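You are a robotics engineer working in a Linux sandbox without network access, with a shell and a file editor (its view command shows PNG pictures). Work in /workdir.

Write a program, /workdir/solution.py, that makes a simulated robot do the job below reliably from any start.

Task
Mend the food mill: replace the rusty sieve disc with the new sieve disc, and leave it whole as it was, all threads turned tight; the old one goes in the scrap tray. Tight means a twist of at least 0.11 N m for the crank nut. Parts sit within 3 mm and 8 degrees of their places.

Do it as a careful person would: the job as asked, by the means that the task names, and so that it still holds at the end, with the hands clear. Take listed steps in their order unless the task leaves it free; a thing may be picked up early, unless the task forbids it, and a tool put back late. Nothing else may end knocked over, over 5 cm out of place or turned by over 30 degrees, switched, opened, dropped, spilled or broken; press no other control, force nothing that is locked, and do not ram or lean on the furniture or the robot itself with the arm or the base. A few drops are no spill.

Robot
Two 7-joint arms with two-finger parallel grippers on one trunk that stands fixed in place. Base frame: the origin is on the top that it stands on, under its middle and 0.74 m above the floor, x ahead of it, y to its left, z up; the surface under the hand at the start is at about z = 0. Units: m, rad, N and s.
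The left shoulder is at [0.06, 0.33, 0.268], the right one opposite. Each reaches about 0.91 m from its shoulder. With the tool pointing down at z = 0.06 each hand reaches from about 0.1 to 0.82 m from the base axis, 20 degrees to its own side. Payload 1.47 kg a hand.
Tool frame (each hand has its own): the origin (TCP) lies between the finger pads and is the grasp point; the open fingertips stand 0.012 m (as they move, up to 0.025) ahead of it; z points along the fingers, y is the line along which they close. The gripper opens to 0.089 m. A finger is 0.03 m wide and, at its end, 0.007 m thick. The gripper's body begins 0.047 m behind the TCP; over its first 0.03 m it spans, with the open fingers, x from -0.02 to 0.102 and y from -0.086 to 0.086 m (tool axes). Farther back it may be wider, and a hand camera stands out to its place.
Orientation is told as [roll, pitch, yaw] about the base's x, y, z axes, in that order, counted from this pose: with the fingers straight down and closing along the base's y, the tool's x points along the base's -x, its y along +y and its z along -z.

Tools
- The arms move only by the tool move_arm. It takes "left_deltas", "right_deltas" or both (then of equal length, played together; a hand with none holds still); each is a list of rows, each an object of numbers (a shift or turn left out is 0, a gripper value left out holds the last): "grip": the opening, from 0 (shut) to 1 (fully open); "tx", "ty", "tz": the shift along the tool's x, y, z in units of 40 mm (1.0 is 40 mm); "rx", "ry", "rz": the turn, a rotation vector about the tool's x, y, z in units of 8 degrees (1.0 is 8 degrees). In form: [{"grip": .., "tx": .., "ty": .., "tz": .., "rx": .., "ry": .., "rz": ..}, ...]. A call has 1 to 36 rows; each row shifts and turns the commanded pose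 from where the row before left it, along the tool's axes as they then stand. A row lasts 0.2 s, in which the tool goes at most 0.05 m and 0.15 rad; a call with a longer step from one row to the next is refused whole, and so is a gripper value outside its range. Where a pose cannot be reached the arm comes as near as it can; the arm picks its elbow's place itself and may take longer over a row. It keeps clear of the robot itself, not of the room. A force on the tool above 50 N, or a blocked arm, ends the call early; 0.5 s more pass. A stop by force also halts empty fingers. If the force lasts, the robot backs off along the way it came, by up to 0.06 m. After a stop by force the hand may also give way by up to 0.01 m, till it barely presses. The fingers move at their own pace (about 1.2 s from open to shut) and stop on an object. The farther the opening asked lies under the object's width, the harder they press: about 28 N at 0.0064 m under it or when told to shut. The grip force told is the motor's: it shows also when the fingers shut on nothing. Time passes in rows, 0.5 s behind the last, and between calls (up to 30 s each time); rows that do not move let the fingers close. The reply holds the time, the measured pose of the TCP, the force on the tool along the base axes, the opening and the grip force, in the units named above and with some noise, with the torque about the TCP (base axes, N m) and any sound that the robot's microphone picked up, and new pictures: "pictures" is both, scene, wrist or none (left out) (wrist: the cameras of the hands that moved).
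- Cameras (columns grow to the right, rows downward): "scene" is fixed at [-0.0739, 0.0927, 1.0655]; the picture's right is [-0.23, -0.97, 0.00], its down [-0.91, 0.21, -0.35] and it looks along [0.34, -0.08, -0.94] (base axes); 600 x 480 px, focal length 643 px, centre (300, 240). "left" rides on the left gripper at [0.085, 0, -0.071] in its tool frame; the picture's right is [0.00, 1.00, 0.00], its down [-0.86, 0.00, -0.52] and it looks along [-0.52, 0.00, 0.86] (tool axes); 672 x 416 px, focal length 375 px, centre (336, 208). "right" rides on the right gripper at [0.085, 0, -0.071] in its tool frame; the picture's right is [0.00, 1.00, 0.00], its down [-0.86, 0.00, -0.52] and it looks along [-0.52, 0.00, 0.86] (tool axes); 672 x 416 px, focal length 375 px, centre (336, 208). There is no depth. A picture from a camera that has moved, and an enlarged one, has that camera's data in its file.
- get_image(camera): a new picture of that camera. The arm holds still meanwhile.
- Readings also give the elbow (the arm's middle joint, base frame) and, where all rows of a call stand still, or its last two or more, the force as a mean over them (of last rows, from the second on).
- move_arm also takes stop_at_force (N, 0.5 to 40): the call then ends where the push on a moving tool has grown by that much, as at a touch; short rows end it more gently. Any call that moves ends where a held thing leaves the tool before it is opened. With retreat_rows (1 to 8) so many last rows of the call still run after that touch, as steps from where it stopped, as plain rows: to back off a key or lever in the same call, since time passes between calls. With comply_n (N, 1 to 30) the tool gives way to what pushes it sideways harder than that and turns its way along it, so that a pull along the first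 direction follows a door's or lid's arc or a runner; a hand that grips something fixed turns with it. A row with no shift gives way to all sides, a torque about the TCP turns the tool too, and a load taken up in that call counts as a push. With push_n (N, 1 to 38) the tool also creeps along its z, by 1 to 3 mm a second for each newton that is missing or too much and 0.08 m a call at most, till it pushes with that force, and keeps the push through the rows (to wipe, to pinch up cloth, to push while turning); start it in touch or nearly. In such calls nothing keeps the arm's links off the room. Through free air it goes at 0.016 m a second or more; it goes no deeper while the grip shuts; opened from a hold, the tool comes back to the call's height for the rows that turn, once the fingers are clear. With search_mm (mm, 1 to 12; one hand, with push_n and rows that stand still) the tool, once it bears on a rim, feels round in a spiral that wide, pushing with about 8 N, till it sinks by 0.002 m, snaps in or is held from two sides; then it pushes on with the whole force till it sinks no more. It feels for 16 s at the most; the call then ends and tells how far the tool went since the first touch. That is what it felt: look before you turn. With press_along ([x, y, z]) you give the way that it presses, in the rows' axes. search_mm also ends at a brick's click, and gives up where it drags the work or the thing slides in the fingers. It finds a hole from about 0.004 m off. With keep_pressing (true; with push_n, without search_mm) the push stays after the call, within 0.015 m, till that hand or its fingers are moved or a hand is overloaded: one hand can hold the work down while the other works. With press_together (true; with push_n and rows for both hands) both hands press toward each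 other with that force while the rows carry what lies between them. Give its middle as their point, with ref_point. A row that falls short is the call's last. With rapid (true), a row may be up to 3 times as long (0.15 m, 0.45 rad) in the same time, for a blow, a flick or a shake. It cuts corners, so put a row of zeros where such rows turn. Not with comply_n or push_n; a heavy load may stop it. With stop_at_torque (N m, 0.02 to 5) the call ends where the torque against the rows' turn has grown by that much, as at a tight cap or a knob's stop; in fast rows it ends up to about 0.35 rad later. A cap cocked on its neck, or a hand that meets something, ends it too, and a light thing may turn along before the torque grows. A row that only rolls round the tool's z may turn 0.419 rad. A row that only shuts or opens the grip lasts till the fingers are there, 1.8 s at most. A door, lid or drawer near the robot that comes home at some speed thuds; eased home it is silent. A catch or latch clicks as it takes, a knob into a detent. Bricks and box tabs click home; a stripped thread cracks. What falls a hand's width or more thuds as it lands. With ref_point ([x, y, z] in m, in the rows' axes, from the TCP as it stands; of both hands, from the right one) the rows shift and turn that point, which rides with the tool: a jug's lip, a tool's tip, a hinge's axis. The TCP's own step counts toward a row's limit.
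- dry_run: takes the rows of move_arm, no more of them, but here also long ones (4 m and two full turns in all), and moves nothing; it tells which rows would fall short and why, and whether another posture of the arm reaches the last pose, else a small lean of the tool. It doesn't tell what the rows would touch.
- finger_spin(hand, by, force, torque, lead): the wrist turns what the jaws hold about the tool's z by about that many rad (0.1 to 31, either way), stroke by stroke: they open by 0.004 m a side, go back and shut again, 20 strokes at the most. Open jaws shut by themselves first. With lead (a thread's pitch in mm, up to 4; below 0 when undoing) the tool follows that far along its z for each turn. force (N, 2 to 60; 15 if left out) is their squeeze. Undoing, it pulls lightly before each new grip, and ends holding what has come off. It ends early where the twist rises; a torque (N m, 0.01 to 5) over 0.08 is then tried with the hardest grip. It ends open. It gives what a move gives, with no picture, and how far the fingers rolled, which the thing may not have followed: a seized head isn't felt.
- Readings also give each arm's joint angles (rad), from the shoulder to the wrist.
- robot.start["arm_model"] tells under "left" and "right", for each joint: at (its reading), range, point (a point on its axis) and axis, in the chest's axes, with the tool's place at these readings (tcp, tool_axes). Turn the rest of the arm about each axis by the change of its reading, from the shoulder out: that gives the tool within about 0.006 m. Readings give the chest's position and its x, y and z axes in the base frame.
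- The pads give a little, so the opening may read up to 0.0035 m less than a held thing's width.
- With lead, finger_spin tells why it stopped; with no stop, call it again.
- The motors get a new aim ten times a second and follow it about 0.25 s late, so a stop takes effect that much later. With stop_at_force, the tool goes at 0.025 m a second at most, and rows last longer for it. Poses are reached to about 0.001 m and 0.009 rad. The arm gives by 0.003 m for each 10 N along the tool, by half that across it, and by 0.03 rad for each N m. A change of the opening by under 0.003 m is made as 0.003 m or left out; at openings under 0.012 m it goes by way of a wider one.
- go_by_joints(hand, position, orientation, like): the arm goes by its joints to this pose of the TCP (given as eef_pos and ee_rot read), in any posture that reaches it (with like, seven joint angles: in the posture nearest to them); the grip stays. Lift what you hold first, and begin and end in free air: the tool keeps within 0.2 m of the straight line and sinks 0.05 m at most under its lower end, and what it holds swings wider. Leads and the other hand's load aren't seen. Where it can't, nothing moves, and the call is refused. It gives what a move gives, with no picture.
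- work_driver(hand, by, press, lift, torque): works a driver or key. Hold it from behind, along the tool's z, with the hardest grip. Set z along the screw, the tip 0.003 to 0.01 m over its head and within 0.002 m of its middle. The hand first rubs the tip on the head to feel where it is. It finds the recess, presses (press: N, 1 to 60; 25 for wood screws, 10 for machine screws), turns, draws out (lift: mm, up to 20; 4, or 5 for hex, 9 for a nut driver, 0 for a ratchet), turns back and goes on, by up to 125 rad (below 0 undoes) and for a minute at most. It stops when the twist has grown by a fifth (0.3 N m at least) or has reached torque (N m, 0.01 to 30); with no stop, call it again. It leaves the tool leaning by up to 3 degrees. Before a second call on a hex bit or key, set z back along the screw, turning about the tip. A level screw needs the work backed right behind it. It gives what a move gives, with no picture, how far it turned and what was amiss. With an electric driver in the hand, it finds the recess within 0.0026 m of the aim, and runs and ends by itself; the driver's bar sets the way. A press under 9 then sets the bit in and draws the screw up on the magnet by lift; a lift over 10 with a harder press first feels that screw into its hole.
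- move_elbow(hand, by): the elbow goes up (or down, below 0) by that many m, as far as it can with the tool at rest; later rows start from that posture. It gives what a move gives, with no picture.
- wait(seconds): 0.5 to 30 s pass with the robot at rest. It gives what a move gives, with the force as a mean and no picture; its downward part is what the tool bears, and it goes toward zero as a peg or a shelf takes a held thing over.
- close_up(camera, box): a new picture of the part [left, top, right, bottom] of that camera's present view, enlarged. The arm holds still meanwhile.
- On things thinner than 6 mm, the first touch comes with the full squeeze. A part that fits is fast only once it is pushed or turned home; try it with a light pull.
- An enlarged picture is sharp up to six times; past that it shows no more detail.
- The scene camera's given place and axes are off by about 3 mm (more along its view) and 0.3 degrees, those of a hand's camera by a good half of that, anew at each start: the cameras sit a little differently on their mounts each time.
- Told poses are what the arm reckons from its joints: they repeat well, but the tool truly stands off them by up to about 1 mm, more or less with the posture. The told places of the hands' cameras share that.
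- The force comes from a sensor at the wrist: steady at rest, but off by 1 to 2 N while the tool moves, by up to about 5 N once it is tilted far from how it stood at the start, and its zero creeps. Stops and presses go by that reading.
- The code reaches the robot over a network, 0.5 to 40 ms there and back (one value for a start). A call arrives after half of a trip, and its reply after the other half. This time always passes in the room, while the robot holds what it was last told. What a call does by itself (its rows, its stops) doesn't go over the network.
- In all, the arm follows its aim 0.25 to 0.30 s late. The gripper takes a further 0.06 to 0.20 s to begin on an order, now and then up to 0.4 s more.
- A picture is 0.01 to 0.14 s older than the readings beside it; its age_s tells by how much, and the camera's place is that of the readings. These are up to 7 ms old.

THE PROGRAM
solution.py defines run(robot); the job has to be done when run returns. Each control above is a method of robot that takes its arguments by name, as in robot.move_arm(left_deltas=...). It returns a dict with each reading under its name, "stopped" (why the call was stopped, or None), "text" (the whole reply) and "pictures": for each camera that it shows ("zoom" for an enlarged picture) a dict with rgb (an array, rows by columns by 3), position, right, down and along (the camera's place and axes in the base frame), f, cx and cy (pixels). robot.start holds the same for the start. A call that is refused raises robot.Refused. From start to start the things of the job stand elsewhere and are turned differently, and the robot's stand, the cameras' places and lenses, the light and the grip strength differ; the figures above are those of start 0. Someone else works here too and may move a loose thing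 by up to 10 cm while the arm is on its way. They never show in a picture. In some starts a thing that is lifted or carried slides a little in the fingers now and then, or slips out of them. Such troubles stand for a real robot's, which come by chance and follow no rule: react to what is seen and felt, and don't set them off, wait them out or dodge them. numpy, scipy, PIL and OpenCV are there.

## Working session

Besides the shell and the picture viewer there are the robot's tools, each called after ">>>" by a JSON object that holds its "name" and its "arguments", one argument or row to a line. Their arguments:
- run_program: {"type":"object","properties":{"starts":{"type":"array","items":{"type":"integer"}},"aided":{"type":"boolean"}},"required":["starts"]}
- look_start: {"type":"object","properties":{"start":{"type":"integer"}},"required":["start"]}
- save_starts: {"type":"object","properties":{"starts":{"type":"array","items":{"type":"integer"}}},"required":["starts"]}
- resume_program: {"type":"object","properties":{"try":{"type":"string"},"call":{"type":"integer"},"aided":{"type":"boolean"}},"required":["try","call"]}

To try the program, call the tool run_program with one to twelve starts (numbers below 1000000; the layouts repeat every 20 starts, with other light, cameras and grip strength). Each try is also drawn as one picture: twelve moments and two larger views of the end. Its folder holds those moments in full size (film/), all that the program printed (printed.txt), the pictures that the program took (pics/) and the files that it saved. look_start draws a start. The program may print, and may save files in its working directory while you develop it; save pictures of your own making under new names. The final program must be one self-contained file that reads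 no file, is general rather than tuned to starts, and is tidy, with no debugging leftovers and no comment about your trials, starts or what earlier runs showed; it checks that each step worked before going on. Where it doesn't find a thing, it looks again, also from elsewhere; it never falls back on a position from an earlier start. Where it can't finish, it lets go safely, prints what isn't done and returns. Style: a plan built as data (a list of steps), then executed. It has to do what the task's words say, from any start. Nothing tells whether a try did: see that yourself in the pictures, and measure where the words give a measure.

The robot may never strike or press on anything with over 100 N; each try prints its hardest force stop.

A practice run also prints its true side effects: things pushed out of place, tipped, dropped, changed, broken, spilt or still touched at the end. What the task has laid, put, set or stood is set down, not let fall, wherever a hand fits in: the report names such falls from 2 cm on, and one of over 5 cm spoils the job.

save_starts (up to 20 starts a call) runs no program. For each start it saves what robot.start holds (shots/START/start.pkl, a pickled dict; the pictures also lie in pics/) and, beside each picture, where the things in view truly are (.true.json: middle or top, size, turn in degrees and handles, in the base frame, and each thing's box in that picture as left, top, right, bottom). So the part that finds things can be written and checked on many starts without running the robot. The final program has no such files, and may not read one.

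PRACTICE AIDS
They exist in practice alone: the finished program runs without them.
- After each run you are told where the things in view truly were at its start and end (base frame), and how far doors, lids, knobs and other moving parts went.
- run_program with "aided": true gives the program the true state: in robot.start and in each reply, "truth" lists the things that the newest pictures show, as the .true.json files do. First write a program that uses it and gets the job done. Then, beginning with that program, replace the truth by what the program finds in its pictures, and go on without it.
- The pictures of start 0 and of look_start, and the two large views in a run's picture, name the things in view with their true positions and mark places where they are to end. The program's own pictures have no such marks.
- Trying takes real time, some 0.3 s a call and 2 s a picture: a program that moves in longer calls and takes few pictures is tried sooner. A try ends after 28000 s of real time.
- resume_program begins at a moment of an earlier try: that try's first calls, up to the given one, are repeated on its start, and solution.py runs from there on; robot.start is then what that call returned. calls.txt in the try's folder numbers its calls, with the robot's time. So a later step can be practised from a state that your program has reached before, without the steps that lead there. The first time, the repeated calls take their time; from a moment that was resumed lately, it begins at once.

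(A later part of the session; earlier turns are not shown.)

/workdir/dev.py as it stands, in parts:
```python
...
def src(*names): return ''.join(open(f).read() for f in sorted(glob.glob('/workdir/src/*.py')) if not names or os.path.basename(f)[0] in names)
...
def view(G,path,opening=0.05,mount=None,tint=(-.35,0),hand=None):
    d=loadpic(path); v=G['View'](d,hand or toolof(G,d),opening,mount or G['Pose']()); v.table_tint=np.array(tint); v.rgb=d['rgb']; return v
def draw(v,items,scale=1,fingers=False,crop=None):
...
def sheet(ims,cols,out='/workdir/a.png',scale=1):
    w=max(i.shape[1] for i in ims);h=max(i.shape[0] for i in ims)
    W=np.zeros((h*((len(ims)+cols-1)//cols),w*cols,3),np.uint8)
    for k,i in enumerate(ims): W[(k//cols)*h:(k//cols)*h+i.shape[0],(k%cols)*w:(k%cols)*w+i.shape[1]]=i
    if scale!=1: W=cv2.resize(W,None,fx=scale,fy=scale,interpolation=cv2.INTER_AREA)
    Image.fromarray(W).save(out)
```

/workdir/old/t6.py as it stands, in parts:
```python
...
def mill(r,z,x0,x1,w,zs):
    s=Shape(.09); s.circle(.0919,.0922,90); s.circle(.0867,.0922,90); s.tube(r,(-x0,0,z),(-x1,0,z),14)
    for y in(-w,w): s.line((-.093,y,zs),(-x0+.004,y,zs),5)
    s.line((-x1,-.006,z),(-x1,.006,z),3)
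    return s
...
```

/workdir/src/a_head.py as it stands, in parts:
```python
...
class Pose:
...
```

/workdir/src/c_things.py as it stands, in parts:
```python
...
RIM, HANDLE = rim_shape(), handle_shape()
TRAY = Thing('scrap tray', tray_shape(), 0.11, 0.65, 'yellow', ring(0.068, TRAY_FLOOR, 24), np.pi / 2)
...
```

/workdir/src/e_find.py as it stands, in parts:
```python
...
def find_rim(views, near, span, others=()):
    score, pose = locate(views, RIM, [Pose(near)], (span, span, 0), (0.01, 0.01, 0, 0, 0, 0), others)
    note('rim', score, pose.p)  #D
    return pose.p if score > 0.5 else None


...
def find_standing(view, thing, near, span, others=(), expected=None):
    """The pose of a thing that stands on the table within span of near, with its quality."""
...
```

>>> {"name": "run_program", "arguments": {
  "starts": [17,8],
  "aided": true
}}

```text
start 17: the program ran to its end; ended at 497 s after 230 calls; force stops 0; side effects: none; picture: runs/015_start17/film.png
truly, at the start (base frame, m): food mill bowl middle [0.205, -0.037, 0.059], turned -84.0 degrees; sieve disc middle [0.202, -0.295, 0.01], turned -111.0 degrees; mill paddle middle [0.202, -0.097, 0.07], turned -84.0 degrees; mill crank middle [0.205, -0.121, 0.11], turned -84.0 degrees; crank nut middle [0.202, -0.089, 0.117], turned -84.0 degrees; rusty sieve disc middle [0.202, -0.089, 0.042], turned -84.0 degrees; scrap tray inside top [0.25, 0.22, 0.004], turned -90.0 degrees; leaflet middle [0.549, 0.059, 0.133], turned -98.0 degrees
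truly, at the end (base frame, m): food mill bowl middle [0.208, -0.039, 0.059], turned -86.0 degrees; sieve disc middle [0.203, -0.09, 0.042], turned -93.0 degrees; mill paddle middle [0.204, -0.099, 0.07], turned -86.0 degrees; mill crank middle [0.206, -0.122, 0.111], turned -87.0 degrees; crank nut middle [0.203, -0.091, 0.117], turned -39.0 degrees; rusty sieve disc middle [0.25, 0.216, 0.014], turned -45.0 degrees; scrap tray inside top [0.25, 0.22, 0.004], turned -90.0 degrees
0.0 tilt 0.2 0 at [0.204, -0.091, 0.156]
  [196 387s] rim 0.8443 [ 0.2046 -0.0901  0.    ]
  [196 387s] handle 0.0832 -77.9559
  [196 387s]    truth food mill bowl err mm [ 1.8 -0.1  0. ] yaw -83.2 -83.0 tilt 0.0 0 at [0.205, -0.038, 0.059]
  [199 392s] nut on post [ 0.2045 -0.09    0.1159] [0.1, -0.4, 0.1]
  [201 401s] first stroke [ 0.2048 -0.0894  0.1423] [-2.8, 1.0, 3.8] 2.093
  [202 402s] started True [ 0.2048 -0.0895  0.1423] [1.6, 2.2, -0.9]
  [202 402s] ===== turn the crank nut tight
  [204 410s] do 4.883 0.0 False [ 0.205  -0.0915  0.1413] 0.01 0.0286 2.138
  [206 419s] do 4.888 0.0 False [ 0.2039 -0.0905  0.1407] 0.0 0.0296 2.154
  [208 428s] do 4.909 0.0 False [ 0.2056 -0.0895  0.138 ] 0.01 0.0296 2.155
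  [210 436s] do 4.904 0.0 False [ 0.2043 -0.0912  0.1396] 0.01 0.0279 2.161
  [212 447s] do 4.771 0.033 False [ 0.2044 -0.0891  0.136 ] -0.01 0.0292 2.068
  [215 462s] do 0.0 4.816 False [ 0.2042 -0.0905  0.1368] -0.01 0.0296 2.068
  [217 474s] do 0.0 4.818 True [ 0.2041 -0.0898  0.1388] -0.1 0.0299 0.421
  [218 475s] snug 0.09 0.0299
  [219 476s] snug 0.08 0.0299
  [220 478s] snug 0.12 0.0299
  [221 479s] snug 0.07 0.0299
  [222 480s] snug 0.16 0.0299
  [223 481s] snug 0.17 0.0299
  [224 483s] ===== check that the mill is whole
  [227 486s] rim 0.8763 [ 0.2045 -0.0907  0.    ]
  [227 486s] handle 0.8385 -85.3783
  [227 486s]    truth food mill bowl err mm [ 1.4  0.1 -0. ] yaw -85.4 -86.0 tilt 0.0 0 at [0.208, -0.039, 0.059]
  [229 490s] rim 0.8967 [ 0.205  -0.0909  0.    ]
  [229 490s] handle 0 None
  [229 490s]    truth food mill bowl err mm [ 1.9 -0.1 -0. ] yaw -85.4 -86.0 tilt 0.0 0 at [0.208, -0.039, 0.059]
  [229 490s] near crank nut 0.6156 [204.8 -90.7 109.3] -85.3783 [ 0.3531 -0.0518  0.    ]
  [229 490s]    truth crank nut err mm [1.8 0.3 0.8] yaw -85.4 -39.0 tilt 0.4 0 at [0.203, -0.091, 0.117]
  [229 490s] near crank 0.6479 [205.4 -90.1  94.9] -85.7728 [ 2.   0.7 -0. ]
  [229 490s]    truth crank err mm [1.2 0.  0.3] yaw -85.8 -87.0 tilt 2.1 1 at [0.206, -0.122, 0.111]
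  [229 490s] near paddle 0.4829 [204.8 -90.1  35.6] -85.6403 [-0.6231  0.512   0.    ]
  [229 490s]    truth paddle err mm [ 1.4 -0.  -0.4] yaw -85.6 -86.0 tilt 0.8 0 at [0.204, -0.099, 0.07]
  [229 490s] near new sieve disc 0.7459 [204.4 -90.4  32.3] 17.7701 [ 0.7069 -0.0905 -0.    ]
  [229 490s]    truth new sieve disc err mm [ 1.4 -0.4  0.3] yaw 17.8 -93.0 tilt 0.7 0 at [0.203, -0.09, 0.042]
  [229 490s] ===== take the hands clear
The mill is mended.
  [230 497s] end

start 8: the program ran to its end; ended at 57 s after 34 calls; force stops 0; side effects: none; picture: runs/015_start8/film.png
truly, at the start (base frame, m): food mill bowl middle [0.379, -0.146, 0.059], turned -75.0 degrees; sieve disc middle [0.209, -0.45, 0.01], turned -15.0 degrees; mill paddle middle [0.386, -0.206, 0.07], turned -75.0 degrees; mill crank middle [0.393, -0.228, 0.11], turned -75.0 degrees; crank nut middle [0.384, -0.197, 0.117], turned -75.0 degrees; rusty sieve disc middle [0.384, -0.197, 0.042], turned -75.0 degrees; scrap tray inside top [0.3, 0.12, 0.004], turned -90.0 degrees; scrap tray middle [0.3, 0.12, 0.01], turned -90.0 degrees; leaflet middle [0.647, -0.24, 0.133], turned -89.0 degrees
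truly, at the end (base frame, m): food mill bowl middle [0.379, -0.146, 0.059], turned -75.0 degrees; sieve disc middle [0.209, -0.45, 0.01], turned -15.0 degrees; mill paddle middle [0.386, -0.206, 0.07], turned -75.0 degrees; mill crank middle [0.393, -0.228, 0.11], turned -75.0 degrees; rusty sieve disc middle [0.384, -0.197, 0.042], turned -75.0 degrees; scrap tray inside top [0.3, 0.12, 0.004], turned -90.0 degrees
alse)]
  [11 25s] standing new sieve disc [(0.2, array([ 0.606, -0.104,  0.   ]), True), (0.16, array([0.111, 0.504, 0.   ]), True), (0.17, array([0.326, 0.145, 0.   ]), False), (0.19, array([0.279, 0.094, 0.   ]), False), (0.16, array([0.326, 0.095, 0.   ]), False)]
  [11 25s] standing new sieve disc [(0.79, array([ 0.207, -0.448,  0.   ]), True), (0.32, array([ 0.599, -0.415,  0.   ]), True), (0.42, array([ 0.603, -0.07 ,  0.   ]), True), (0.15, array([0.322, 0.108, 0.   ]), False), (0.32, array([ 0.613, -0.231,  0.   ]), True)]
  [11 25s] standing new sieve disc [(0.11, array([ 0.607, -0.364,  0.   ]), True), (0.27, array([0.33 , 0.087, 0.   ]), False), (0.08, array([-0.028, -0.388,  0.   ]), True), (0.26, array([ 0.605, -0.079,  0.   ]), True), (0.18, array([ 0.358, -0.229,  0.   ]), True)]
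  [11 25s] ===== note how the mill is built
  [13 29s] rim 0.4815 [ 0.3811 -0.1964  0.    ]
  [15 32s] rim 0.8476 [ 0.3824 -0.196   0.    ]
  [15 32s] handle 0.936 -74.9393
note how the mill is built: the mill has moved
  [15 32s] ===== note how the mill is built
  [17 34s] rim 0.4581 [ 0.3844 -0.1959  0.    ]
  [19 36s] rim 0.8494 [ 0.3826 -0.1957  0.    ]
  [19 36s] handle 0.9312 -74.914
note how the mill is built: the mill has moved
  [19 36s] ===== note how the mill is built
  [21 38s] rim 0.4907 [ 0.3806 -0.1963  0.    ]
  [23 40s] rim 0.8506 [ 0.3826 -0.1957  0.    ]
  [23 40s] handle 0.935 -74.9176
note how the mill is built: the mill has moved
  [23 40s] ===== note how the mill is built
  [25 42s] rim 0.4908 [ 0.3811 -0.1963  0.    ]
  [27 44s] rim 0.8548 [ 0.3824 -0.1957  0.    ]
  [27 44s] handle 0.9368 -74.9007
note how the mill is built: the mill has moved
  [27 44s] ===== note how the mill is built
  [29 47s] rim 0.5012 [ 0.3812 -0.1964  0.    ]
  [29 47s] handle 0 None
  [29 47s]    truth food mill bowl err mm [-2.9  1.3  0. ] yaw -74.9 -75.0 tilt 0.0 0 at [0.379, -0.146, 0.059]
  [31 50s] rim 0.3915 [ 0.3861 -0.1968  0.    ]
  [33 53s] rim 0.824 [ 0.3837 -0.1959  0.    ]
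  [33 53s] handle 0.9417 -74.9233
note how the mill is built: the mill has moved
  [33 53s] ===== let go safely
Not done: note how the mill is built; undo the crank nut and lay it aside; lift the crank off and lay it aside; lift the paddle out and lay it aside; put the rusty disc in the scrap tray; put the new disc in; put the paddle back; put the crank back; start the crank nut on its thread; turn the crank nut tight; check that the mill is whole; take the hands clear
  [34 57s] end
```

```bash
cd /workdir; cat runs/015_start17/printed.txt | cut -c1-230 | head -230
```

```text
  [0 0s] ===== find the mill, the tray and the new disc
  [11 25s] rim 0.9307 [ 0.2042 -0.0906  0.    ]
  [11 25s] handle 0.9441 -84.7613
  [11 25s] standing scrap tray [(0.94, array([0.256, 0.219, 0.   ]), True), (0.69, array([0.551, 0.193, 0.   ]), False)]
  [11 25s] standing scrap tray [(0.93, array([ 0.256,  0.219, -0.   ]), True), (0.42, array([0.534, 0.084, 0.   ]), False), (0.29, array([0.55 , 0.181, 0.   ]), False)]
  [11 25s] standing scrap tray [(0.53, array([ 0.209, -0.069,  0.   ]), False), (0.52, array([ 0.513, -0.074,  0.   ]), False), (0.25, array([ 0.179, -0.276,  0.   ]), False)]
  [11 25s] standing scrap tray [(0.4, array([ 0.179, -0.102,  0.   ]), False), (0.43, array([ 0.512, -0.071,  0.   ]), False), (0.25, array([ 0.197, -0.272,  0.   ]), False)]
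  [11 25s] standing new sieve disc [(0.38, array([0.534, 0.209, 0.   ]), True), (0.23, array([ 0.487, -0.121,  0.   ]), True), (0.16, array([0.277, 0.192, 0.   ]), False), (0.17, array([0.277, 0.242, 0.   ]), False), (0.18, array(
  [11 25s] standing new sieve disc [(0.12, array([-0.146,  0.251,  0.   ]), True), (0.45, array([0.535, 0.221, 0.   ]), True), (0.11, array([-0.012,  0.384,  0.   ]), True), (0.18, array([0.277, 0.247, 0.   ]), False), (0.16, arra
  [11 25s] standing new sieve disc [(0.86, array([ 0.205, -0.297,  0.   ]), True), (0.3, array([ 0.218, -0.086,  0.   ]), True), (0.19, array([ 0.491, -0.074,  0.   ]), True), (0.19, array([0.515, 0.082, 0.   ]), True), (0.41, arr
  [11 25s] standing new sieve disc [(0.86, array([ 0.205, -0.296,  0.   ]), True), (0.18, array([-0.146, -0.254,  0.   ]), True), (0.27, array([ 0.153, -0.115,  0.   ]), True), (0.2, array([ 0.231, -0.053,  0.   ]), True), (0.25, 
  [11 25s] ===== note how the mill is built
  [13 30s] rim 0.8381 [ 0.2039 -0.0894  0.    ]
  [13 30s] handle 0.8711 -84.0342
  [13 30s]    truth food mill bowl err mm [ 2.  -0.5  0. ] yaw -84.0 -84.0 tilt 0.0 0 at [0.205, -0.037, 0.059]
  [15 33s] rim 0.7766 [ 0.2026 -0.089   0.    ]
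  [15 33s] handle 0 None
  [15 33s]    truth food mill bowl err mm [ 0.6 -0.   0. ] yaw -84.0 -84.0 tilt 0.0 0 at [0.205, -0.037, 0.059]
  [17 37s] rim 0.8414 [ 0.2034 -0.0879  0.    ]
  [17 37s] handle 0.9027 -84.029
  [17 37s]    truth food mill bowl err mm [1.5 1.  0. ] yaw -84.0 -84.0 tilt 0.0 0 at [0.205, -0.037, 0.059]
  [19 41s] rim 0.912 [ 0.2049 -0.0885  0.    ]
  [19 41s] handle 0.7286 -83.9748
  [19 41s]    truth food mill bowl err mm [3.  0.4 0. ] yaw -84.0 -84.0 tilt 0.0 0 at [0.205, -0.037, 0.059]
  [19 41s] mount right [ 2.1  1.  -0.5] [ 0.1361 -0.2319 -0.    ] [0.85, 0.82, 0.86, 0.96]
  [19 41s] handle 0.8229 -83.859
  [19 41s] crank 0.6358 [ 0.2037 -0.0891  0.094 ] -83.937
  [19 41s] paddle [0.72, 0.27, 0.25, 0.28]
  [19 41s] ===== undo the crank nut and lay it aside
  [21 44s] rim 0.9667 [ 0.2037 -0.0888  0.    ]
  [21 44s] handle 0 None
  [21 44s]    truth food mill bowl err mm [1.8 0.1 0. ] yaw -83.9 -84.0 tilt 0.0 0 at [0.205, -0.037, 0.059]
  [25 50s] near crank nut 0.7976 [203.  -89.1 108.7] -83.859 [0. 0. 0.]
  [25 50s]    truth crank nut err mm [ 1.  -0.1  0.2] yaw -83.9 -84.0 tilt 0.0 0 at [0.202, -0.089, 0.117]
  [30 59s] undo 0.0 True [ 0.2029 -0.0886  0.1369] 0.1369 [0.0, -1.0, 0.0] 0.0275 -2.405
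  [33 69s] undo 3.136 True [ 0.2036 -0.0894  0.1375] 0.1377 [-0.2, -1.3, -0.2] 0.0299 -2.154
  [36 78s] undo 8.022 True [ 0.2033 -0.0895  0.1394] 0.1395 [-1.7, -3.4, 1.3] 0.0292 -2.161
  [39 88s] undo 12.929 True [ 0.2038 -0.0876  0.1405] 0.1404 [-1.3, -1.5, 0.2] 0.0279 -2.155
  [42 97s] undo 17.862 True [ 0.2034 -0.0897  0.1409] 0.1409 [-1.1, -2.0, -0.3] 0.0292 -2.168
  [45 106s] undo 22.78 True [ 0.2046 -0.0881  0.1418] 0.1418 [-0.7, -1.2, -0.3] 0.0299 -2.169
  [48 116s] undo 27.701 True [ 0.2037 -0.089   0.1426] 0.1426 [-0.3, -1.2, -0.2] 0.0292 -2.164
  [51 126s] undo 32.62 False [ 0.2033 -0.0883  0.149 ] 0.1435 [-0.2, -0.3, -0.6] 0.0279 -2.159
  [52 128s] spot [ 0.36 -0.25  0.  ] 0.2717
  [55 134s] held crank nut 0.5675 [  0.4   0.3 -27.5] [-0.0253 -0.3567  0.    ] | 0.5686 [  0.5   0.3 -27.6] [-0.0254 -0.409   0.    ]
  [55 134s]    truth crank nut err mm [-0.  -1.2 -0.5] yaw -117.0 176.0 tilt 0.4 0 at [0.36, -0.249, 0.089]
  [55 134s] ground 48 48
  [57 139s] contact 0.0002
  [60 142s] near crank nut 0.6711 [ 361.2 -249.3    0. ] -116.8489 [0. 0. 0.]
  [60 142s]    truth crank nut err mm [ 1.2 -0.3 -0.5] yaw -116.8 176.0 tilt 0.0 0 at [0.36, -0.249, 0.009]
  [60 142s] ===== lift the crank off and lay it aside
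  [63 146s] rim 0.8707 [ 0.2036 -0.0897  0.    ]
  [63 146s] handle 0 None
  [63 146s]    truth food mill bowl err mm [ 1.8 -0.7  0. ] yaw -83.9 -83.0 tilt 0.0 0 at [0.204, -0.037, 0.059]
  [63 146s] near crank 0.7677 [203.8 -88.   99. ] -82.3703 [ 0.1 20.7 -0. ]
  [63 146s]    truth crank err mm [ 1.5 -0.2  0.5] yaw -82.4 -83.0 tilt 20.7 22 at [0.207, -0.123, 0.103]
  [67 152s] near crank 0.7959 [203.5 -88.5  98.5] -82.1771 [ 0.5 21.3  0. ]
  [67 152s]    truth crank err mm [ 1.3 -0.8 -0.3] yaw -82.2 -83.0 tilt 21.3 22 at [0.207, -0.123, 0.103]
  [70 159s] spot [ 0.47 -0.34  0.  ] 0.3657
  [73 164s] held crank 0.7631 [ -1.4   0.8 -28.4] [0.413  0.6206 0.    ] | 0.5412 [  9.3  -0.2 -37.5] [ 0.4 -7.3 -0. ]
  [73 164s]    truth crank err mm [ 1.  -1.   0.1] yaw -122.6 -122.0 tilt 0.1 0 at [0.453, -0.366, 0.097]
  [73 164s] ground 43 43
  [75 169s] contact 0.0
  [78 172s] near crank 0.8126 [ 470.7 -339.5    0. ] -121.826 [0. 0. 0.]
  [78 172s]    truth crank err mm [ 0.9 -0.4 -0.2] yaw -121.8 -122.0 tilt 0.0 0 at [0.453, -0.366, 0.017]
  [78 172s] ===== lift the paddle out and lay it aside
  [81 177s] rim 0.9208 [ 0.2037 -0.0899  0.    ]
  [81 177s] handle 0 None
  [81 177s]    truth food mill bowl err mm [1.8 0.1 0. ] yaw -83.9 -83.0 tilt 0.0 0 at [0.204, -0.038, 0.059]
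  [85 184s] near paddle 0.7049 [203.7 -88.9  36. ] -82.7518 [0. 0. 0.]
  [85 184s]    truth paddle err mm [ 2.8 -0.8  0. ] yaw -82.8 -83.0 tilt 0.0 0 at [0.202, -0.097, 0.07]
  [87 190s] spot [ 0.32 -0.43  0.  ] 0.4144
  [90 196s] held paddle 0.527 [ -1.    0.  -64.8] [-0.324  -0.3747  0.    ] | 0.4471 [ -0.9  -0.2 -74.6] [-4.2  8.3 -0. ]
  [90 196s]    truth paddle err mm [ 0.4 -1.1  0.1] yaw -158.9 -158.0 tilt 0.6 0 at [0.311, -0.433, 0.114]
  [90 196s] ground 41 35
  [92 201s] contact 0.0004
  [95 204s] near paddle 0.759 [ 320.  -430.2   -0. ] -157.7996 [ 0.  0. -0.]
  [95 204s]    truth paddle err mm [ 0.7 -1.6 -0. ] yaw -157.8 -158.0 tilt 0.0 0 at [0.311, -0.432, 0.034]
  [95 204s] ===== put the rusty disc in the scrap tray
  [99 216s] rim 0.8756 [ 0.2043 -0.0928  0.    ]
  [99 216s] handle 0.9231 -83.0616
  [99 216s]    truth food mill bowl err mm [ 2.5 -3.9  0. ] yaw -83.1 -83.0 tilt 0.0 0 at [0.204, -0.037, 0.059]
  [101 220s] rim 0.8965 [ 0.2052 -0.0892  0.    ]
  [101 220s] handle 0 None
  [101 220s]    truth food mill bowl err mm [ 3.3 -0.3  0. ] yaw -83.1 -83.0 tilt 0.0 0 at [0.204, -0.037, 0.059]
  [103 223s] rim 0.9425 [ 0.2017 -0.088   0.    ]
  [103 223s] handle 0.9114 -82.9024
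  [103 223s]    truth food mill bowl err mm [-0.1  1.   0. ] yaw -82.9 -83.0 tilt 0.0 0 at [0.204, -0.037, 0.059]
  [105 227s] rim 0.772 [ 0.2007 -0.0915  0.    ]
  [105 227s] handle 0 None
  [105 227s]    truth food mill bowl err mm [-1.1 -2.6  0. ] yaw -82.9 -83.0 tilt 0.0 0 at [0.204, -0.037, 0.059]
  [105 227s] mount left [ 1.2 -1.6 -0.6] [ 0.1163  0.0791 -0.    ] [0.88, 0.9, 0.95, 0.83]
  [105 227s] handle 0.9152 -83.0169
  [107 229s] rim 0.8397 [ 0.2028 -0.0905  0.    ]
  [107 229s] handle 0 None
  [107 229s]    truth food mill bowl err mm [ 1.  -1.6  0. ] yaw -83.0 -83.0 tilt 0.0 0 at [0.204, -0.037, 0.059]
  [111 237s] near rusty sieve disc 0.555 [202.8 -90.1  32. ] -83.0169 [0. 0. 0.]
  [111 237s]    truth rusty sieve disc err mm [ 0.8 -1.1  0. ] yaw -83.0 -83.0 tilt 0.0 0 at [0.202, -0.089, 0.042]
  [116 248s] held rusty sieve disc 0.6902 [ -0.6   0.5 -40.1] [-0.2758 -0.5163  0.    ] | 0.6855 [ -0.5   0.5 -40.3] [-0.3281 -0.5903  0.    ]
  [116 248s]    truth rusty sieve disc err mm [0.3 0.4 0.2] yaw -44.5 -45.0 tilt 0.8 0 at [0.256, 0.219, 0.14]
  [116 248s] standing scrap tray [(0.92, array([0.25 , 0.217, 0.   ]), True)]
  [116 248s]    truth scrap tray err mm [ 0.3 -3.2  0. ] yaw -0.5 -90.0 tilt 0.0 0 at [0.25, 0.22, 0.01]
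  [118 250s] held rusty sieve disc 0.6366 [ -0.8   0.6 -40.2] [-0.3114 -0.5607  0.    ] | 0.6352 [ -0.7   0.6 -40.3] [-0.3258 -0.5738 -0.    ]
  [118 250s]    truth rusty sieve disc err mm [ 0.4  0.7 -0.1] yaw -45.0 -45.0 tilt 0.3 0 at [0.25, 0.217, 0.07]
  [118 250s] standing scrap tray [(0.9, array([0.25 , 0.217, 0.   ]), True)]
  [118 250s]    truth scrap tray err mm [ 0.5 -3.   0. ] yaw -0.3 -90.0 tilt 0.0 0 at [0.25, 0.22, 0.01]
  [120 255s] contact -0.0003
  [123 258s] near rusty sieve disc 0.6376 [251.3 215.2   4. ] -45.0287 [0. 0. 0.]
  [123 258s]    truth rusty sieve disc err mm [ 1.3 -0.8  0. ] yaw -45.0 -45.0 tilt 0.0 0 at [0.25, 0.216, 0.014]
  [123 258s] ===== put the new disc in
  [127 266s] standing new sieve disc [(0.8, array([ 0.203, -0.296,  0.   ]), True)]
  [127 266s]    truth new sieve disc err mm [ 0.6 -0.6  0. ] yaw 0.0 -111.0 tilt 0.0 0 at [0.202, -0.295, 0.01]
  [131 272s] near new sieve disc 0.7144 [ 203.1 -295.4    0. ] 0.0 [0. 0. 0.]
  [131 272s]    truth new sieve disc err mm [ 1.1 -0.4  0. ] yaw 0.0 -111.0 tilt 0.0 0 at [0.202, -0.295, 0.01]
  [135 279s] held new sieve disc 0.7467 [ -0.7   0.6 -33.6] [-0.6872  0.7195 -0.    ] | 0.7456 [ -0.7   0.6 -33.5] [-0.6704  0.6765  0.    ]
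  [135 279s]    truth new sieve disc err mm [ 1.6  0.4 -0.3] yaw 22.9 -88.0 tilt 1.0 0 at [0.202, -0.091, 0.157]
  [135 279s] rim 0.8446 [ 0.2037 -0.0908  0.    ]
  [135 279s] handle 0.8989 -82.9997
  [135 279s]    truth food mill bowl err mm [ 0.9 -0.8  0. ] yaw -83.0 -83.0 tilt 0.0 0 at [0.205, -0.038, 0.059]
  [137 282s] enter [ 0.2024 -0.0911  0.1565] [ 0.2025 -0.0912  0.0655]
  [139 288s] down -0.0002 [0.6, -0.1, -0.6]
  [142 292s] rim 0.7963 [ 0.2033 -0.0911  0.    ]
  [142 292s] handle 0.9216 -83.1504
  [142 292s]    truth food mill bowl err mm [ 0.5 -1.2  0. ] yaw -83.2 -83.0 tilt 0.0 0 at [0.205, -0.038, 0.059]
  [142 292s] near new sieve disc 0.7966 [202.9 -90.8  31.8] 19.998 [0.1886 0.4522 0.    ]
  [142 292s]    truth new sieve disc err mm [ 0.9 -0.8 -0.2] yaw 20.0 -90.0 tilt 0.5 0 at [0.202, -0.09, 0.042]
  [142 292s] ===== put the paddle back
  [147 305s] standing paddle [(0.75, array([ 0.32, -0.43, -0.  ]), True)]
  [147 305s]    truth paddle err mm [ 0.4 -1.4 -0. ] yaw -157.6 -158.0 tilt 0.0 0 at [0.311, -0.432, 0.034]
  [151 310s] near paddle 0.6803 [ 319.5 -429.9   -0. ] -157.3572 [0. 0. 0.]
  [151 310s]    truth paddle err mm [ 0.1 -1.2 -0. ] yaw -157.4 -158.0 tilt 0.0 0 at [0.311, -0.432, 0.034]
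  [155 318s] held paddle 0.5656 [  0.1   0.1 -64.1] [-0.2012  0.9495  0.    ] | 0.4809 [  2.8   0.  -64.8] [-0.4708  0.3459 -0.    ]
  [155 318s]    truth paddle err mm [ 1.6 -0.1 -0.4] yaw -78.3 -77.0 tilt 0.9 0 at [0.204, -0.1, 0.181]
  [155 318s] rim 0.8035 [ 0.2044 -0.0906  0.    ]
  [155 318s] handle 0 None
  [155 318s]    truth food mill bowl err mm [ 1.5 -0.7  0. ] yaw -83.2 -83.0 tilt 0.0 0 at [0.205, -0.038, 0.059]
  [157 322s] enter [ 0.2038 -0.0896  0.1687] [ 0.2039 -0.0894  0.1001]
  [160 330s] down -0.0004 [-0.2, -0.7, 0.1]
  [163 333s] rim 0.8706 [ 0.2045 -0.0909  0.    ]
  [163 333s] handle 0 None
  [163 333s]    truth food mill bowl err mm [ 1.7 -1.   0. ] yaw -83.2 -83.0 tilt 0.0 0 at [0.205, -0.038, 0.059]
  [163 333s] near paddle 0.574 [205.2 -91.   36.7] -79.9095 [ 0.1718 -0.2002 -0.    ]
  [163 333s]    truth paddle err mm [ 2.6 -0.9  0.7] yaw -79.9 -81.0 tilt 0.3 0 at [0.204, -0.099, 0.07]
  [163 333s] ===== put the crank back
  [166 338s] standing crank [(0.82, array([ 0.471, -0.34 ,  0.   ]), True)]
  [166 338s]    truth crank err mm [ 0.9 -0.7 -0.2] yaw -121.9 -122.0 tilt 0.0 0 at [0.453, -0.366, 0.017]
  [169 343s] near crank 0.861 [ 470.6 -339.7    0. ] -121.8239 [ 0.  0. -0.]
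  [169 343s]    truth crank err mm [ 0.8 -0.6 -0.2] yaw -121.8 -122.0 tilt 0.0 0 at [0.453, -0.366, 0.017]
  [173 350s] held crank 0.7495 [  0.3   0.9 -27.5] [ 0.0978  0.2041 -0.    ] | 0.6738 [  1.8   0.2 -29.1] [0.121  0.4844 0.    ]
  [173 350s]    truth crank err mm [ 1.7 -0.2 -0.8] yaw -81.6 -81.0 tilt 0.3 0 at [0.209, -0.121, 0.164]
  [173 350s] rim 0.8976 [ 0.2048 -0.091   0.    ]
  [173 350s] handle 0 None
  [173 350s]    truth food mill bowl err mm [ 1.9 -1.   0. ] yaw -83.2 -83.0 tilt 0.0 0 at [0.205, -0.038, 0.059]
  [173 350s] near paddle 0.5959 [205.2 -90.7  36. ] -80.0549 [ 0.  0. -0.]
  [173 350s]    truth paddle err mm [ 2.6 -0.6 -0. ] yaw -80.1 -81.0 tilt 0.0 0 at [0.204, -0.099, 0.07]
  [180 361s] enter [ 0.2048 -0.0904  0.1361] [ 0.2043 -0.0905  0.1215]
  [183 366s] down 0.0 [-0.2, -1.0, 0.2]
  [186 369s] rim 0.8756 [ 0.2046 -0.0907  0.    ]
  [186 369s] handle 0 None
  [186 369s]    truth food mill bowl err mm [ 1.8 -0.8  0. ] yaw -83.2 -83.0 tilt 0.0 0 at [0.205, -0.038, 0.059]
  [186 369s] near crank 0.7191 [204.9 -90.9  95.3] -79.5088 [-0.7  8.8  0. ]
  [186 369s]    truth crank err mm [ 2.2 -0.2  0.1] yaw -79.5 -80.0 tilt 8.8 10 at [0.209, -0.124, 0.107]
  [186 369s] ===== start the crank nut on its thread
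  [189 374s] standing crank nut [(0.67, array([ 0.361, -0.249,  0.   ]), True)]
  [189 374s]    truth crank nut err mm [ 1.1 -0.4 -0.5] yaw -116.8 176.0 tilt 0.0 0 at [0.36, -0.249, 0.009]
  [192 378s] near crank nut 0.4937 [ 361.2 -249.3    0. ] -116.8489 [0. 0. 0.]
  [192 378s]    truth crank nut err mm [ 1.2 -0.3 -0.5] yaw -116.8 176.0 tilt 0.0 0 at [0.36, -0.249, 0.009]
  [196 387s] held crank nut 0.7016 [  0.5  -0.1 -27.4] [ 0.1182  0.2581 -0.    ] | 0.7028 [  0.7  -0.1 -27.7] [ 0.1216  0.113  -0.    ]
  [196 387s]    truth crank nut err mm [ 1.2  0.2 -0.4] yaw 27.8 -40.0 tilt 0.2 0 at [0.204, -0.091, 0.156]
  [196 387s] rim 0.8443 [ 0.2046 -0.0901  0.    ]
  [196 387s] handle 0.0832 -77.9559
  [196 387s]    truth food mill bowl err mm [ 1.8 -0.1  0. ] yaw -83.2 -83.0 tilt 0.0 0 at [0.205, -0.038, 0.059]
  [199 392s] nut on post [ 0.2045 -0.09    0.1159] [0.1, -0.4, 0.1]
  [201 401s] first stroke [ 0.2048 -0.0894  0.1423] [-2.8, 1.0, 3.8] 2.093
  [202 402s] started True [ 0.2048 -0.0895  0.1423] [1.6, 2.2, -0.9]
  [202 402s] ===== turn the crank nut tight
  [204 410s] do 4.883 0.0 False [ 0.205  -0.0915  0.1413] 0.01 0.0286 2.138
  [206 419s] do 4.888 0.0 False [ 0.2039 -0.0905  0.1407] 0.0 0.0296 2.154
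  [208 428s] do 4.909 0.0 False [ 0.2056 -0.0895  0.138 ] 0.01 0.0296 2.155
  [210 436s] do 4.904 0.0 False [ 0.2043 -0.0912  0.1396] 0.01 0.0279 2.161
  [212 447s] do 4.771 0.033 False [ 0.2044 -0.0891  0.136 ] -0.01 0.0292 2.068
  [215 462s] do 0.0 4.816 False [ 0.2042 -0.0905  0.1368] -0.01 0.0296 2.068
  [217 474s] do 0.0 4.818 True [ 0.2041 -0.0898  0.1388] -0.1 0.0299 0.421
  [218 475s] snug 0.09 0.0299
  [219 476s] snug 0.08 0.0299
  [220 478s] snug 0.12 0.0299
  [221 479s] snug 0.07 0.0299
  [222 480s] snug 0.16 0.0299
  [223 481s] snug 0.17 0.0299
  [224 483s] ===== check that the mill is whole
  [227 486s] rim 0.8763 [ 0.2045 -0.0907  0.    ]
  [227 486s] handle 0.8385 -85.3783
  [227 486s]    truth food mill bowl err mm [ 1.4  0.1 -0. ] yaw -85.4 -86.0 tilt 0.0 0 at [0.208, -0.039, 0.059]
  [229 490s] rim 0.8967 [ 0.205  -0.0909  0.    ]
  [229 490s] handle 0 None
  [229 490s]    truth food mill bowl err mm [ 1.9 -0.1 -0. ] yaw -85.4 -86.0 tilt 0.0 0 at [0.208, -0.039, 0.059]
  [229 490s] near crank nut 0.6156 [204.8 -90.7 109.3] -85.3783 [ 0.3531 -0.0518  0.    ]
  [229 490s]    truth crank nut err mm [1.8 0.3 0.8] yaw -85.4 -39.0 tilt 0.4 0 at [0.203, -0.091, 0.117]
  [229 490s] near crank 0.6479 [205.4 -90.1  94.9] -85.7728 [ 2.   0.7 -0. ]
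  [229 490s]    truth crank err mm [1.2 0.  0.3] yaw -85.8 -87.0 tilt 2.1 1 at [0.206, -0.122, 0.111]
  [229 490s] near paddle 0.4829 [204.8 -90.1  35.6] -85.6403 [-0.6231  0.512   0.    ]
  [229 490s]    truth paddle err mm [ 1.4 -0.  -0.4] yaw -85.6 -86.0 tilt 0.8 0 at [0.204, -0.099, 0.07]
  [229 490s] near new sieve disc 0.7459 [204.4 -90.4  32.3] 17.7701 [ 0.7069 -0.0905 -0.    ]
  [229 490s]    truth new sieve disc err mm [ 1.4 -0.4  0.3] yaw 17.8 -93.0 tilt 0.7 0 at [0.203, -0.09, 0.042]
  [229 490s] ===== take the hands clear
The mill is mended.
  [230 497s] end
```

View /workdir/runs/015_start17/film.png

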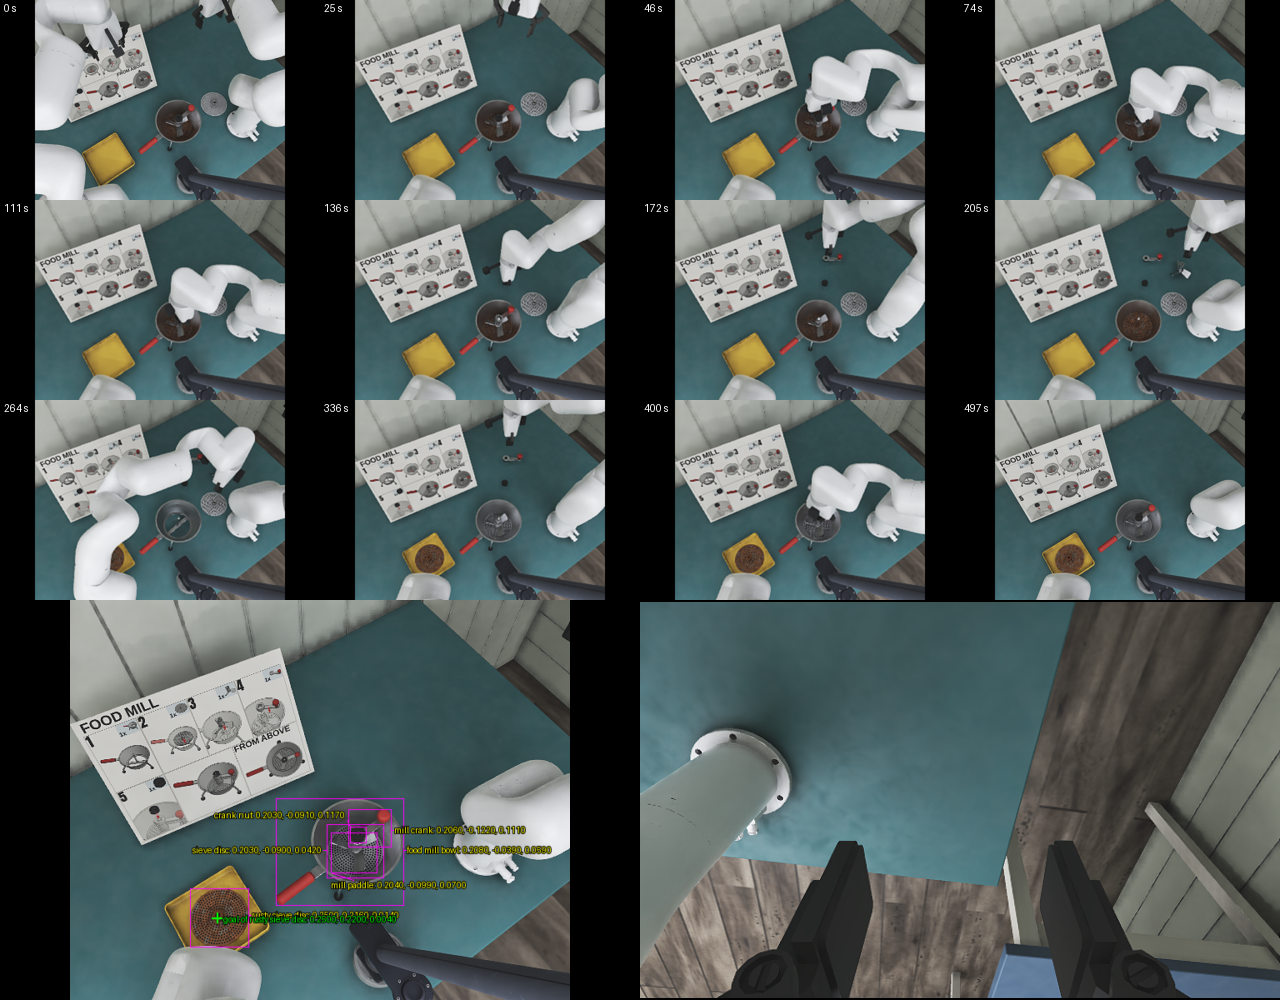

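```bash
cd /workdir && cat dev.py; ls runs/015_start8/pics | head -30; cat t1.py | head -40
```

```text
import numpy as np, cv2, json, glob, os, pickle, time
from PIL import Image
np.set_printoptions(suppress=True,precision=4,linewidth=200)
def src(*names): return ''.join(open(f).read() for f in sorted(glob.glob('/workdir/src/*.py')) if not names or os.path.basename(f)[0] in names)
VERBOSE=[True]
def note(*a):
    if VERBOSE[0]: print('     .',*[round(x,3) if isinstance(x,float) else x for x in a])
CAM=np.array([[0,1,0],[-0.8547,0,-0.5191],[-0.5191,0,0.8547]]).T
FLIP=np.diag([-1.,1,-1])
def loadpic(path):
    d=json.load(open(path[:-4]+'.json')); d['rgb']=np.array(Image.open(path).convert('RGB')); return d
def toolof(G,d):
    R=np.array([d['right'],d['down'],d['along']]).T@CAM.T
    return G['Pose'](np.array(d['position'])-R@np.array([0.0854,0,-0.0705]),R@FLIP)
def view(G,path,opening=0.05,mount=None,tint=(-.35,0),hand=None):
    d=loadpic(path); v=G['View'](d,hand or toolof(G,d),opening,mount or G['Pose']()); v.table_tint=np.array(tint); v.rgb=d['rgb']; return v
def draw(v,items,scale=1,fingers=False,crop=None):
    im=cv2.resize(v.rgb,None,fx=scale,fy=scale,interpolation=cv2.INTER_CUBIC)
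    if fingers:
        e=cv2.resize(v.free,None,fx=scale,fy=scale,interpolation=cv2.INTER_NEAREST); e=cv2.morphologyEx(e,cv2.MORPH_GRADIENT,np.ones((2,2),np.uint8))>0; im[e]=(0,128,255)
    for k,it in enumerate(items):
        sh,pose=it[:2]
        if pose is None: continue
        p,t=v.edges(sh,pose,it[2] if len(it)>2 else ())
        if len(p)==0: continue
        for q in (v.project(pose.apply(p))+0.5)*scale-0.5: cv2.circle(im,(int(round(q[0]*16)),int(round(q[1]*16))),16,[(0,255,0),(255,0,255),(255,255,0),(0,255,255)][k%4],-1,cv2.LINE_AA,4)
    if crop is not None:
        c=((v.project(np.array(crop[0]))+0.5)*scale).astype(int); w,h=crop[1]
        x=np.clip(c[0]-w//2,0,max(0,im.shape[1]-w)); y=np.clip(c[1]-h//2,0,max(0,im.shape[0]-h)); im=im[y:y+h,x:x+w]
    return im
def sheet(ims,cols,out='/workdir/a.png',scale=1):
    w=max(i.shape[1] for i in ims);h=max(i.shape[0] for i in ims)
    W=np.zeros((h*((len(ims)+cols-1)//cols),w*cols,3),np.uint8)
    for k,i in enumerate(ims): W[(k//cols)*h:(k//cols)*h+i.shape[0],(k%cols)*w:(k%cols)*w+i.shape[1]]=i
    if scale!=1: W=cv2.resize(W,None,fx=scale,fy=scale,interpolation=cv2.INTER_AREA)
    Image.fromarray(W).save(out)
000_left.json
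000_left.png
000_right.json
000_right.png
000_scene.json
000_scene.png
004_left.json
004_left.png
006_left.json
006_left.png
012_right.json
012_right.png
015_right.json
015_right.png
017_right.json
017_right.png
020_right.json
020_right.png
022_right.json
022_right.png
024_right.json
024_right.png
027_right.json
027_right.png
029_right.json
029_right.png
031_right.json
031_right.png
034_right.json
034_right.png
from dev import *
exec(src('a','b','c','d','e')); G=globals()
L=json.load(open('runs/011_start2/log.json')); F=sorted(glob.glob('runs/011_start2/pics/*.png'))[3:]
E={e['n']:(e,f) for e,f in zip(L,F)}
M={'left':Pose(),'right':Pose()}
def V(n):
    e,f=E[n]; return view(G,f,e['open'],M[e['hand']],hand=Pose(np.array(e['p']),Rotation.from_euler('xyz',e['rot']).as_matrix()))
def tr(n,name):
    t=[t for t in E[n][0]['truth'] if t['name']==name][0]; a=np.radians(t['yaw']); c=np.array(t['centre'])-{'mill crank':.0317,'mill paddle':.009}.get(name,0)*heading(a); return c,t['yaw'],t['tilt']
if __name__=='__main__':
  vs=[V(n) for n in (2,7,9)]; print([v.commonest_tint() for v in vs]); t=time.time()
  c=find_rim(vs,np.array([.32,0,0]),.35); print(time.time()-t); y=find_handle(vs,c); print(time.time()-t)
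  for v in vs:
    for th in (TRAY,NEW_DISC,NUT,CRANK,PADDLE): t=time.time(); s,p=find_standing(v,th,np.array([.32,0,0]),.6); print(th.name,s,p and p.p,round(time.time()-t,2))
  for h,ns in (('right',(11,13,15,17)),('left',(65,67,69,71))):
    t=time.time(); vs=[V(n) for n in ns]; c=find_rim(vs[:1],c,.02); m,c=calibrate(vs,c); M[h]=m; print(h,m.p*1e3,np.degrees(m.lean),np.degrees(m.yaw),c,[round(quality([v],RIM,Pose(c)),2) for v in vs],time.time()-t); find_handle(vs,c)
    pickle.dump((m.p,m.R),open(f'm2{h}.pkl','wb'))
  for n,th,name in ((30,NUT,'crank nut'),(46,CRANK,'mill crank'),(61,PADDLE,'mill paddle'),(90,NEW_DISC,'sieve disc'),(110,PADDLE,'mill paddle'),(112,PADDLE,'mill paddle'),(137,CRANK,'mill crank'),(156,NUT,'crank nut'),(85,TRAY,'scrap tray')):
    t=time.time(); v=V(n); s,p=find_standing(v,th,at_height(v.hand_pose.p,0),.15); print(n,th.name,round(s,2),p and (p.p,np.degrees(p.yaw).round(1)),tr(n,name),round(time.time()-t,2))
  ims=[]
  for n,th,name in ((23,NUT,'crank nut'),(26,NUT,'crank nut'),(38,CRANK,'mill crank'),(54,PADDLE,'mill paddle'),(76,OLD_DISC,'rusty sieve disc'),(98,NEW_DISC,'sieve disc'),(120,PADDLE,'mill paddle'),(122,PADDLE,'mill paddle'),(142,CRANK,'mill crank'),(145,CRANK,'mill crank'),(147,CRANK,'mill crank'),(164,NUT,'crank nut')):
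    v=V(n); c,y,tl=tr(n,name); t=time.time()
    h=find_held(v,th,Pose.at([0,0,-(.04 if th is OLD_DISC else th.grip_z)],np.radians(y)-v.hand_pose.yaw if th.period else 0,.3 if n==38 else 0)); w=v.hand_pose@h; print(n,th.name,w.p,np.degrees(w.yaw).round(1),np.degrees(w.tilt).round(1),(c,y,tl),round(time.time()-t,2))
    ims.append(draw(v,[(th.shape,w)],2,True,(v.hand_pose.apply([0,0,-.03]),(500,420))))
  sheet(ims,4)
```

```bash
cd /workdir && cat >> dev.py <<'E'
def runviews(G,run):
    """Views of a dev run, keyed by call number; each has .e (the logged state)."""
    L=pickle.load(open(glob.glob(f'/workdir/runs/{run}*/views.pkl')[0],'rb')); F=[f for f in sorted(glob.glob(f'/workdir/runs/{run}*/pics/*.png')) if '/000_' not in f]
    P=lambda p: None if p is None else G['Pose'](*p)
    T={t.name:t for t in map(G.get,('TRAY','OLD_DISC','NEW_DISC','PADDLE','CRANK','NUT'))}
    E={e['n']:(e,f) for e,f in zip(L,F)}
    def V(n,mount=None):
        e,f=E[n]; v=view(G,f,e['opening'],mount or P(e['mount']),e['tint'],P(e['pose'])); v.e=e; v.mill=P(e['mill']); v.hold=P(e['hold']); v.part=T.get(e['part'])
        v.fitted={T[k]:P(p) for k,p in e['fitted'].items()}; v.lying={T[k]:P(p) for k,p in e['lying'].items()}; v.truth=e['truth']; return v
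    V.ns=list(E); V.E=E
    return V
E
cat > t4.py <<'E'
from dev import *
exec(src('a','b','c','d','e')); G=globals()
V=runviews(G,'015_start8'); W=runviews(G,'015_start17')
v=V(13); c=find_rim([v],v.mill.p,.014)
w=W(118); s,p=find_standing(w,TRAY,w.lying[TRAY].p,.1,(),w.lying[TRAY])
w2=W(116)
sheet([draw(v,[(RIM,Pose(np.array([.3811,-.1964,0])))],1.5,True),draw(V(15),[],1.5),draw(w,[(TRAY.shape,p)],1.5,True),draw(w2,[(TRAY.shape,p)],1.5,True)],2)
E
python3 t4.py
```

```text
     . rim 0.482 [ 0.3811 -0.1964  0.    ]
     . standing scrap tray [(0.68, array([0.251, 0.217, 0.   ]), True)]
```

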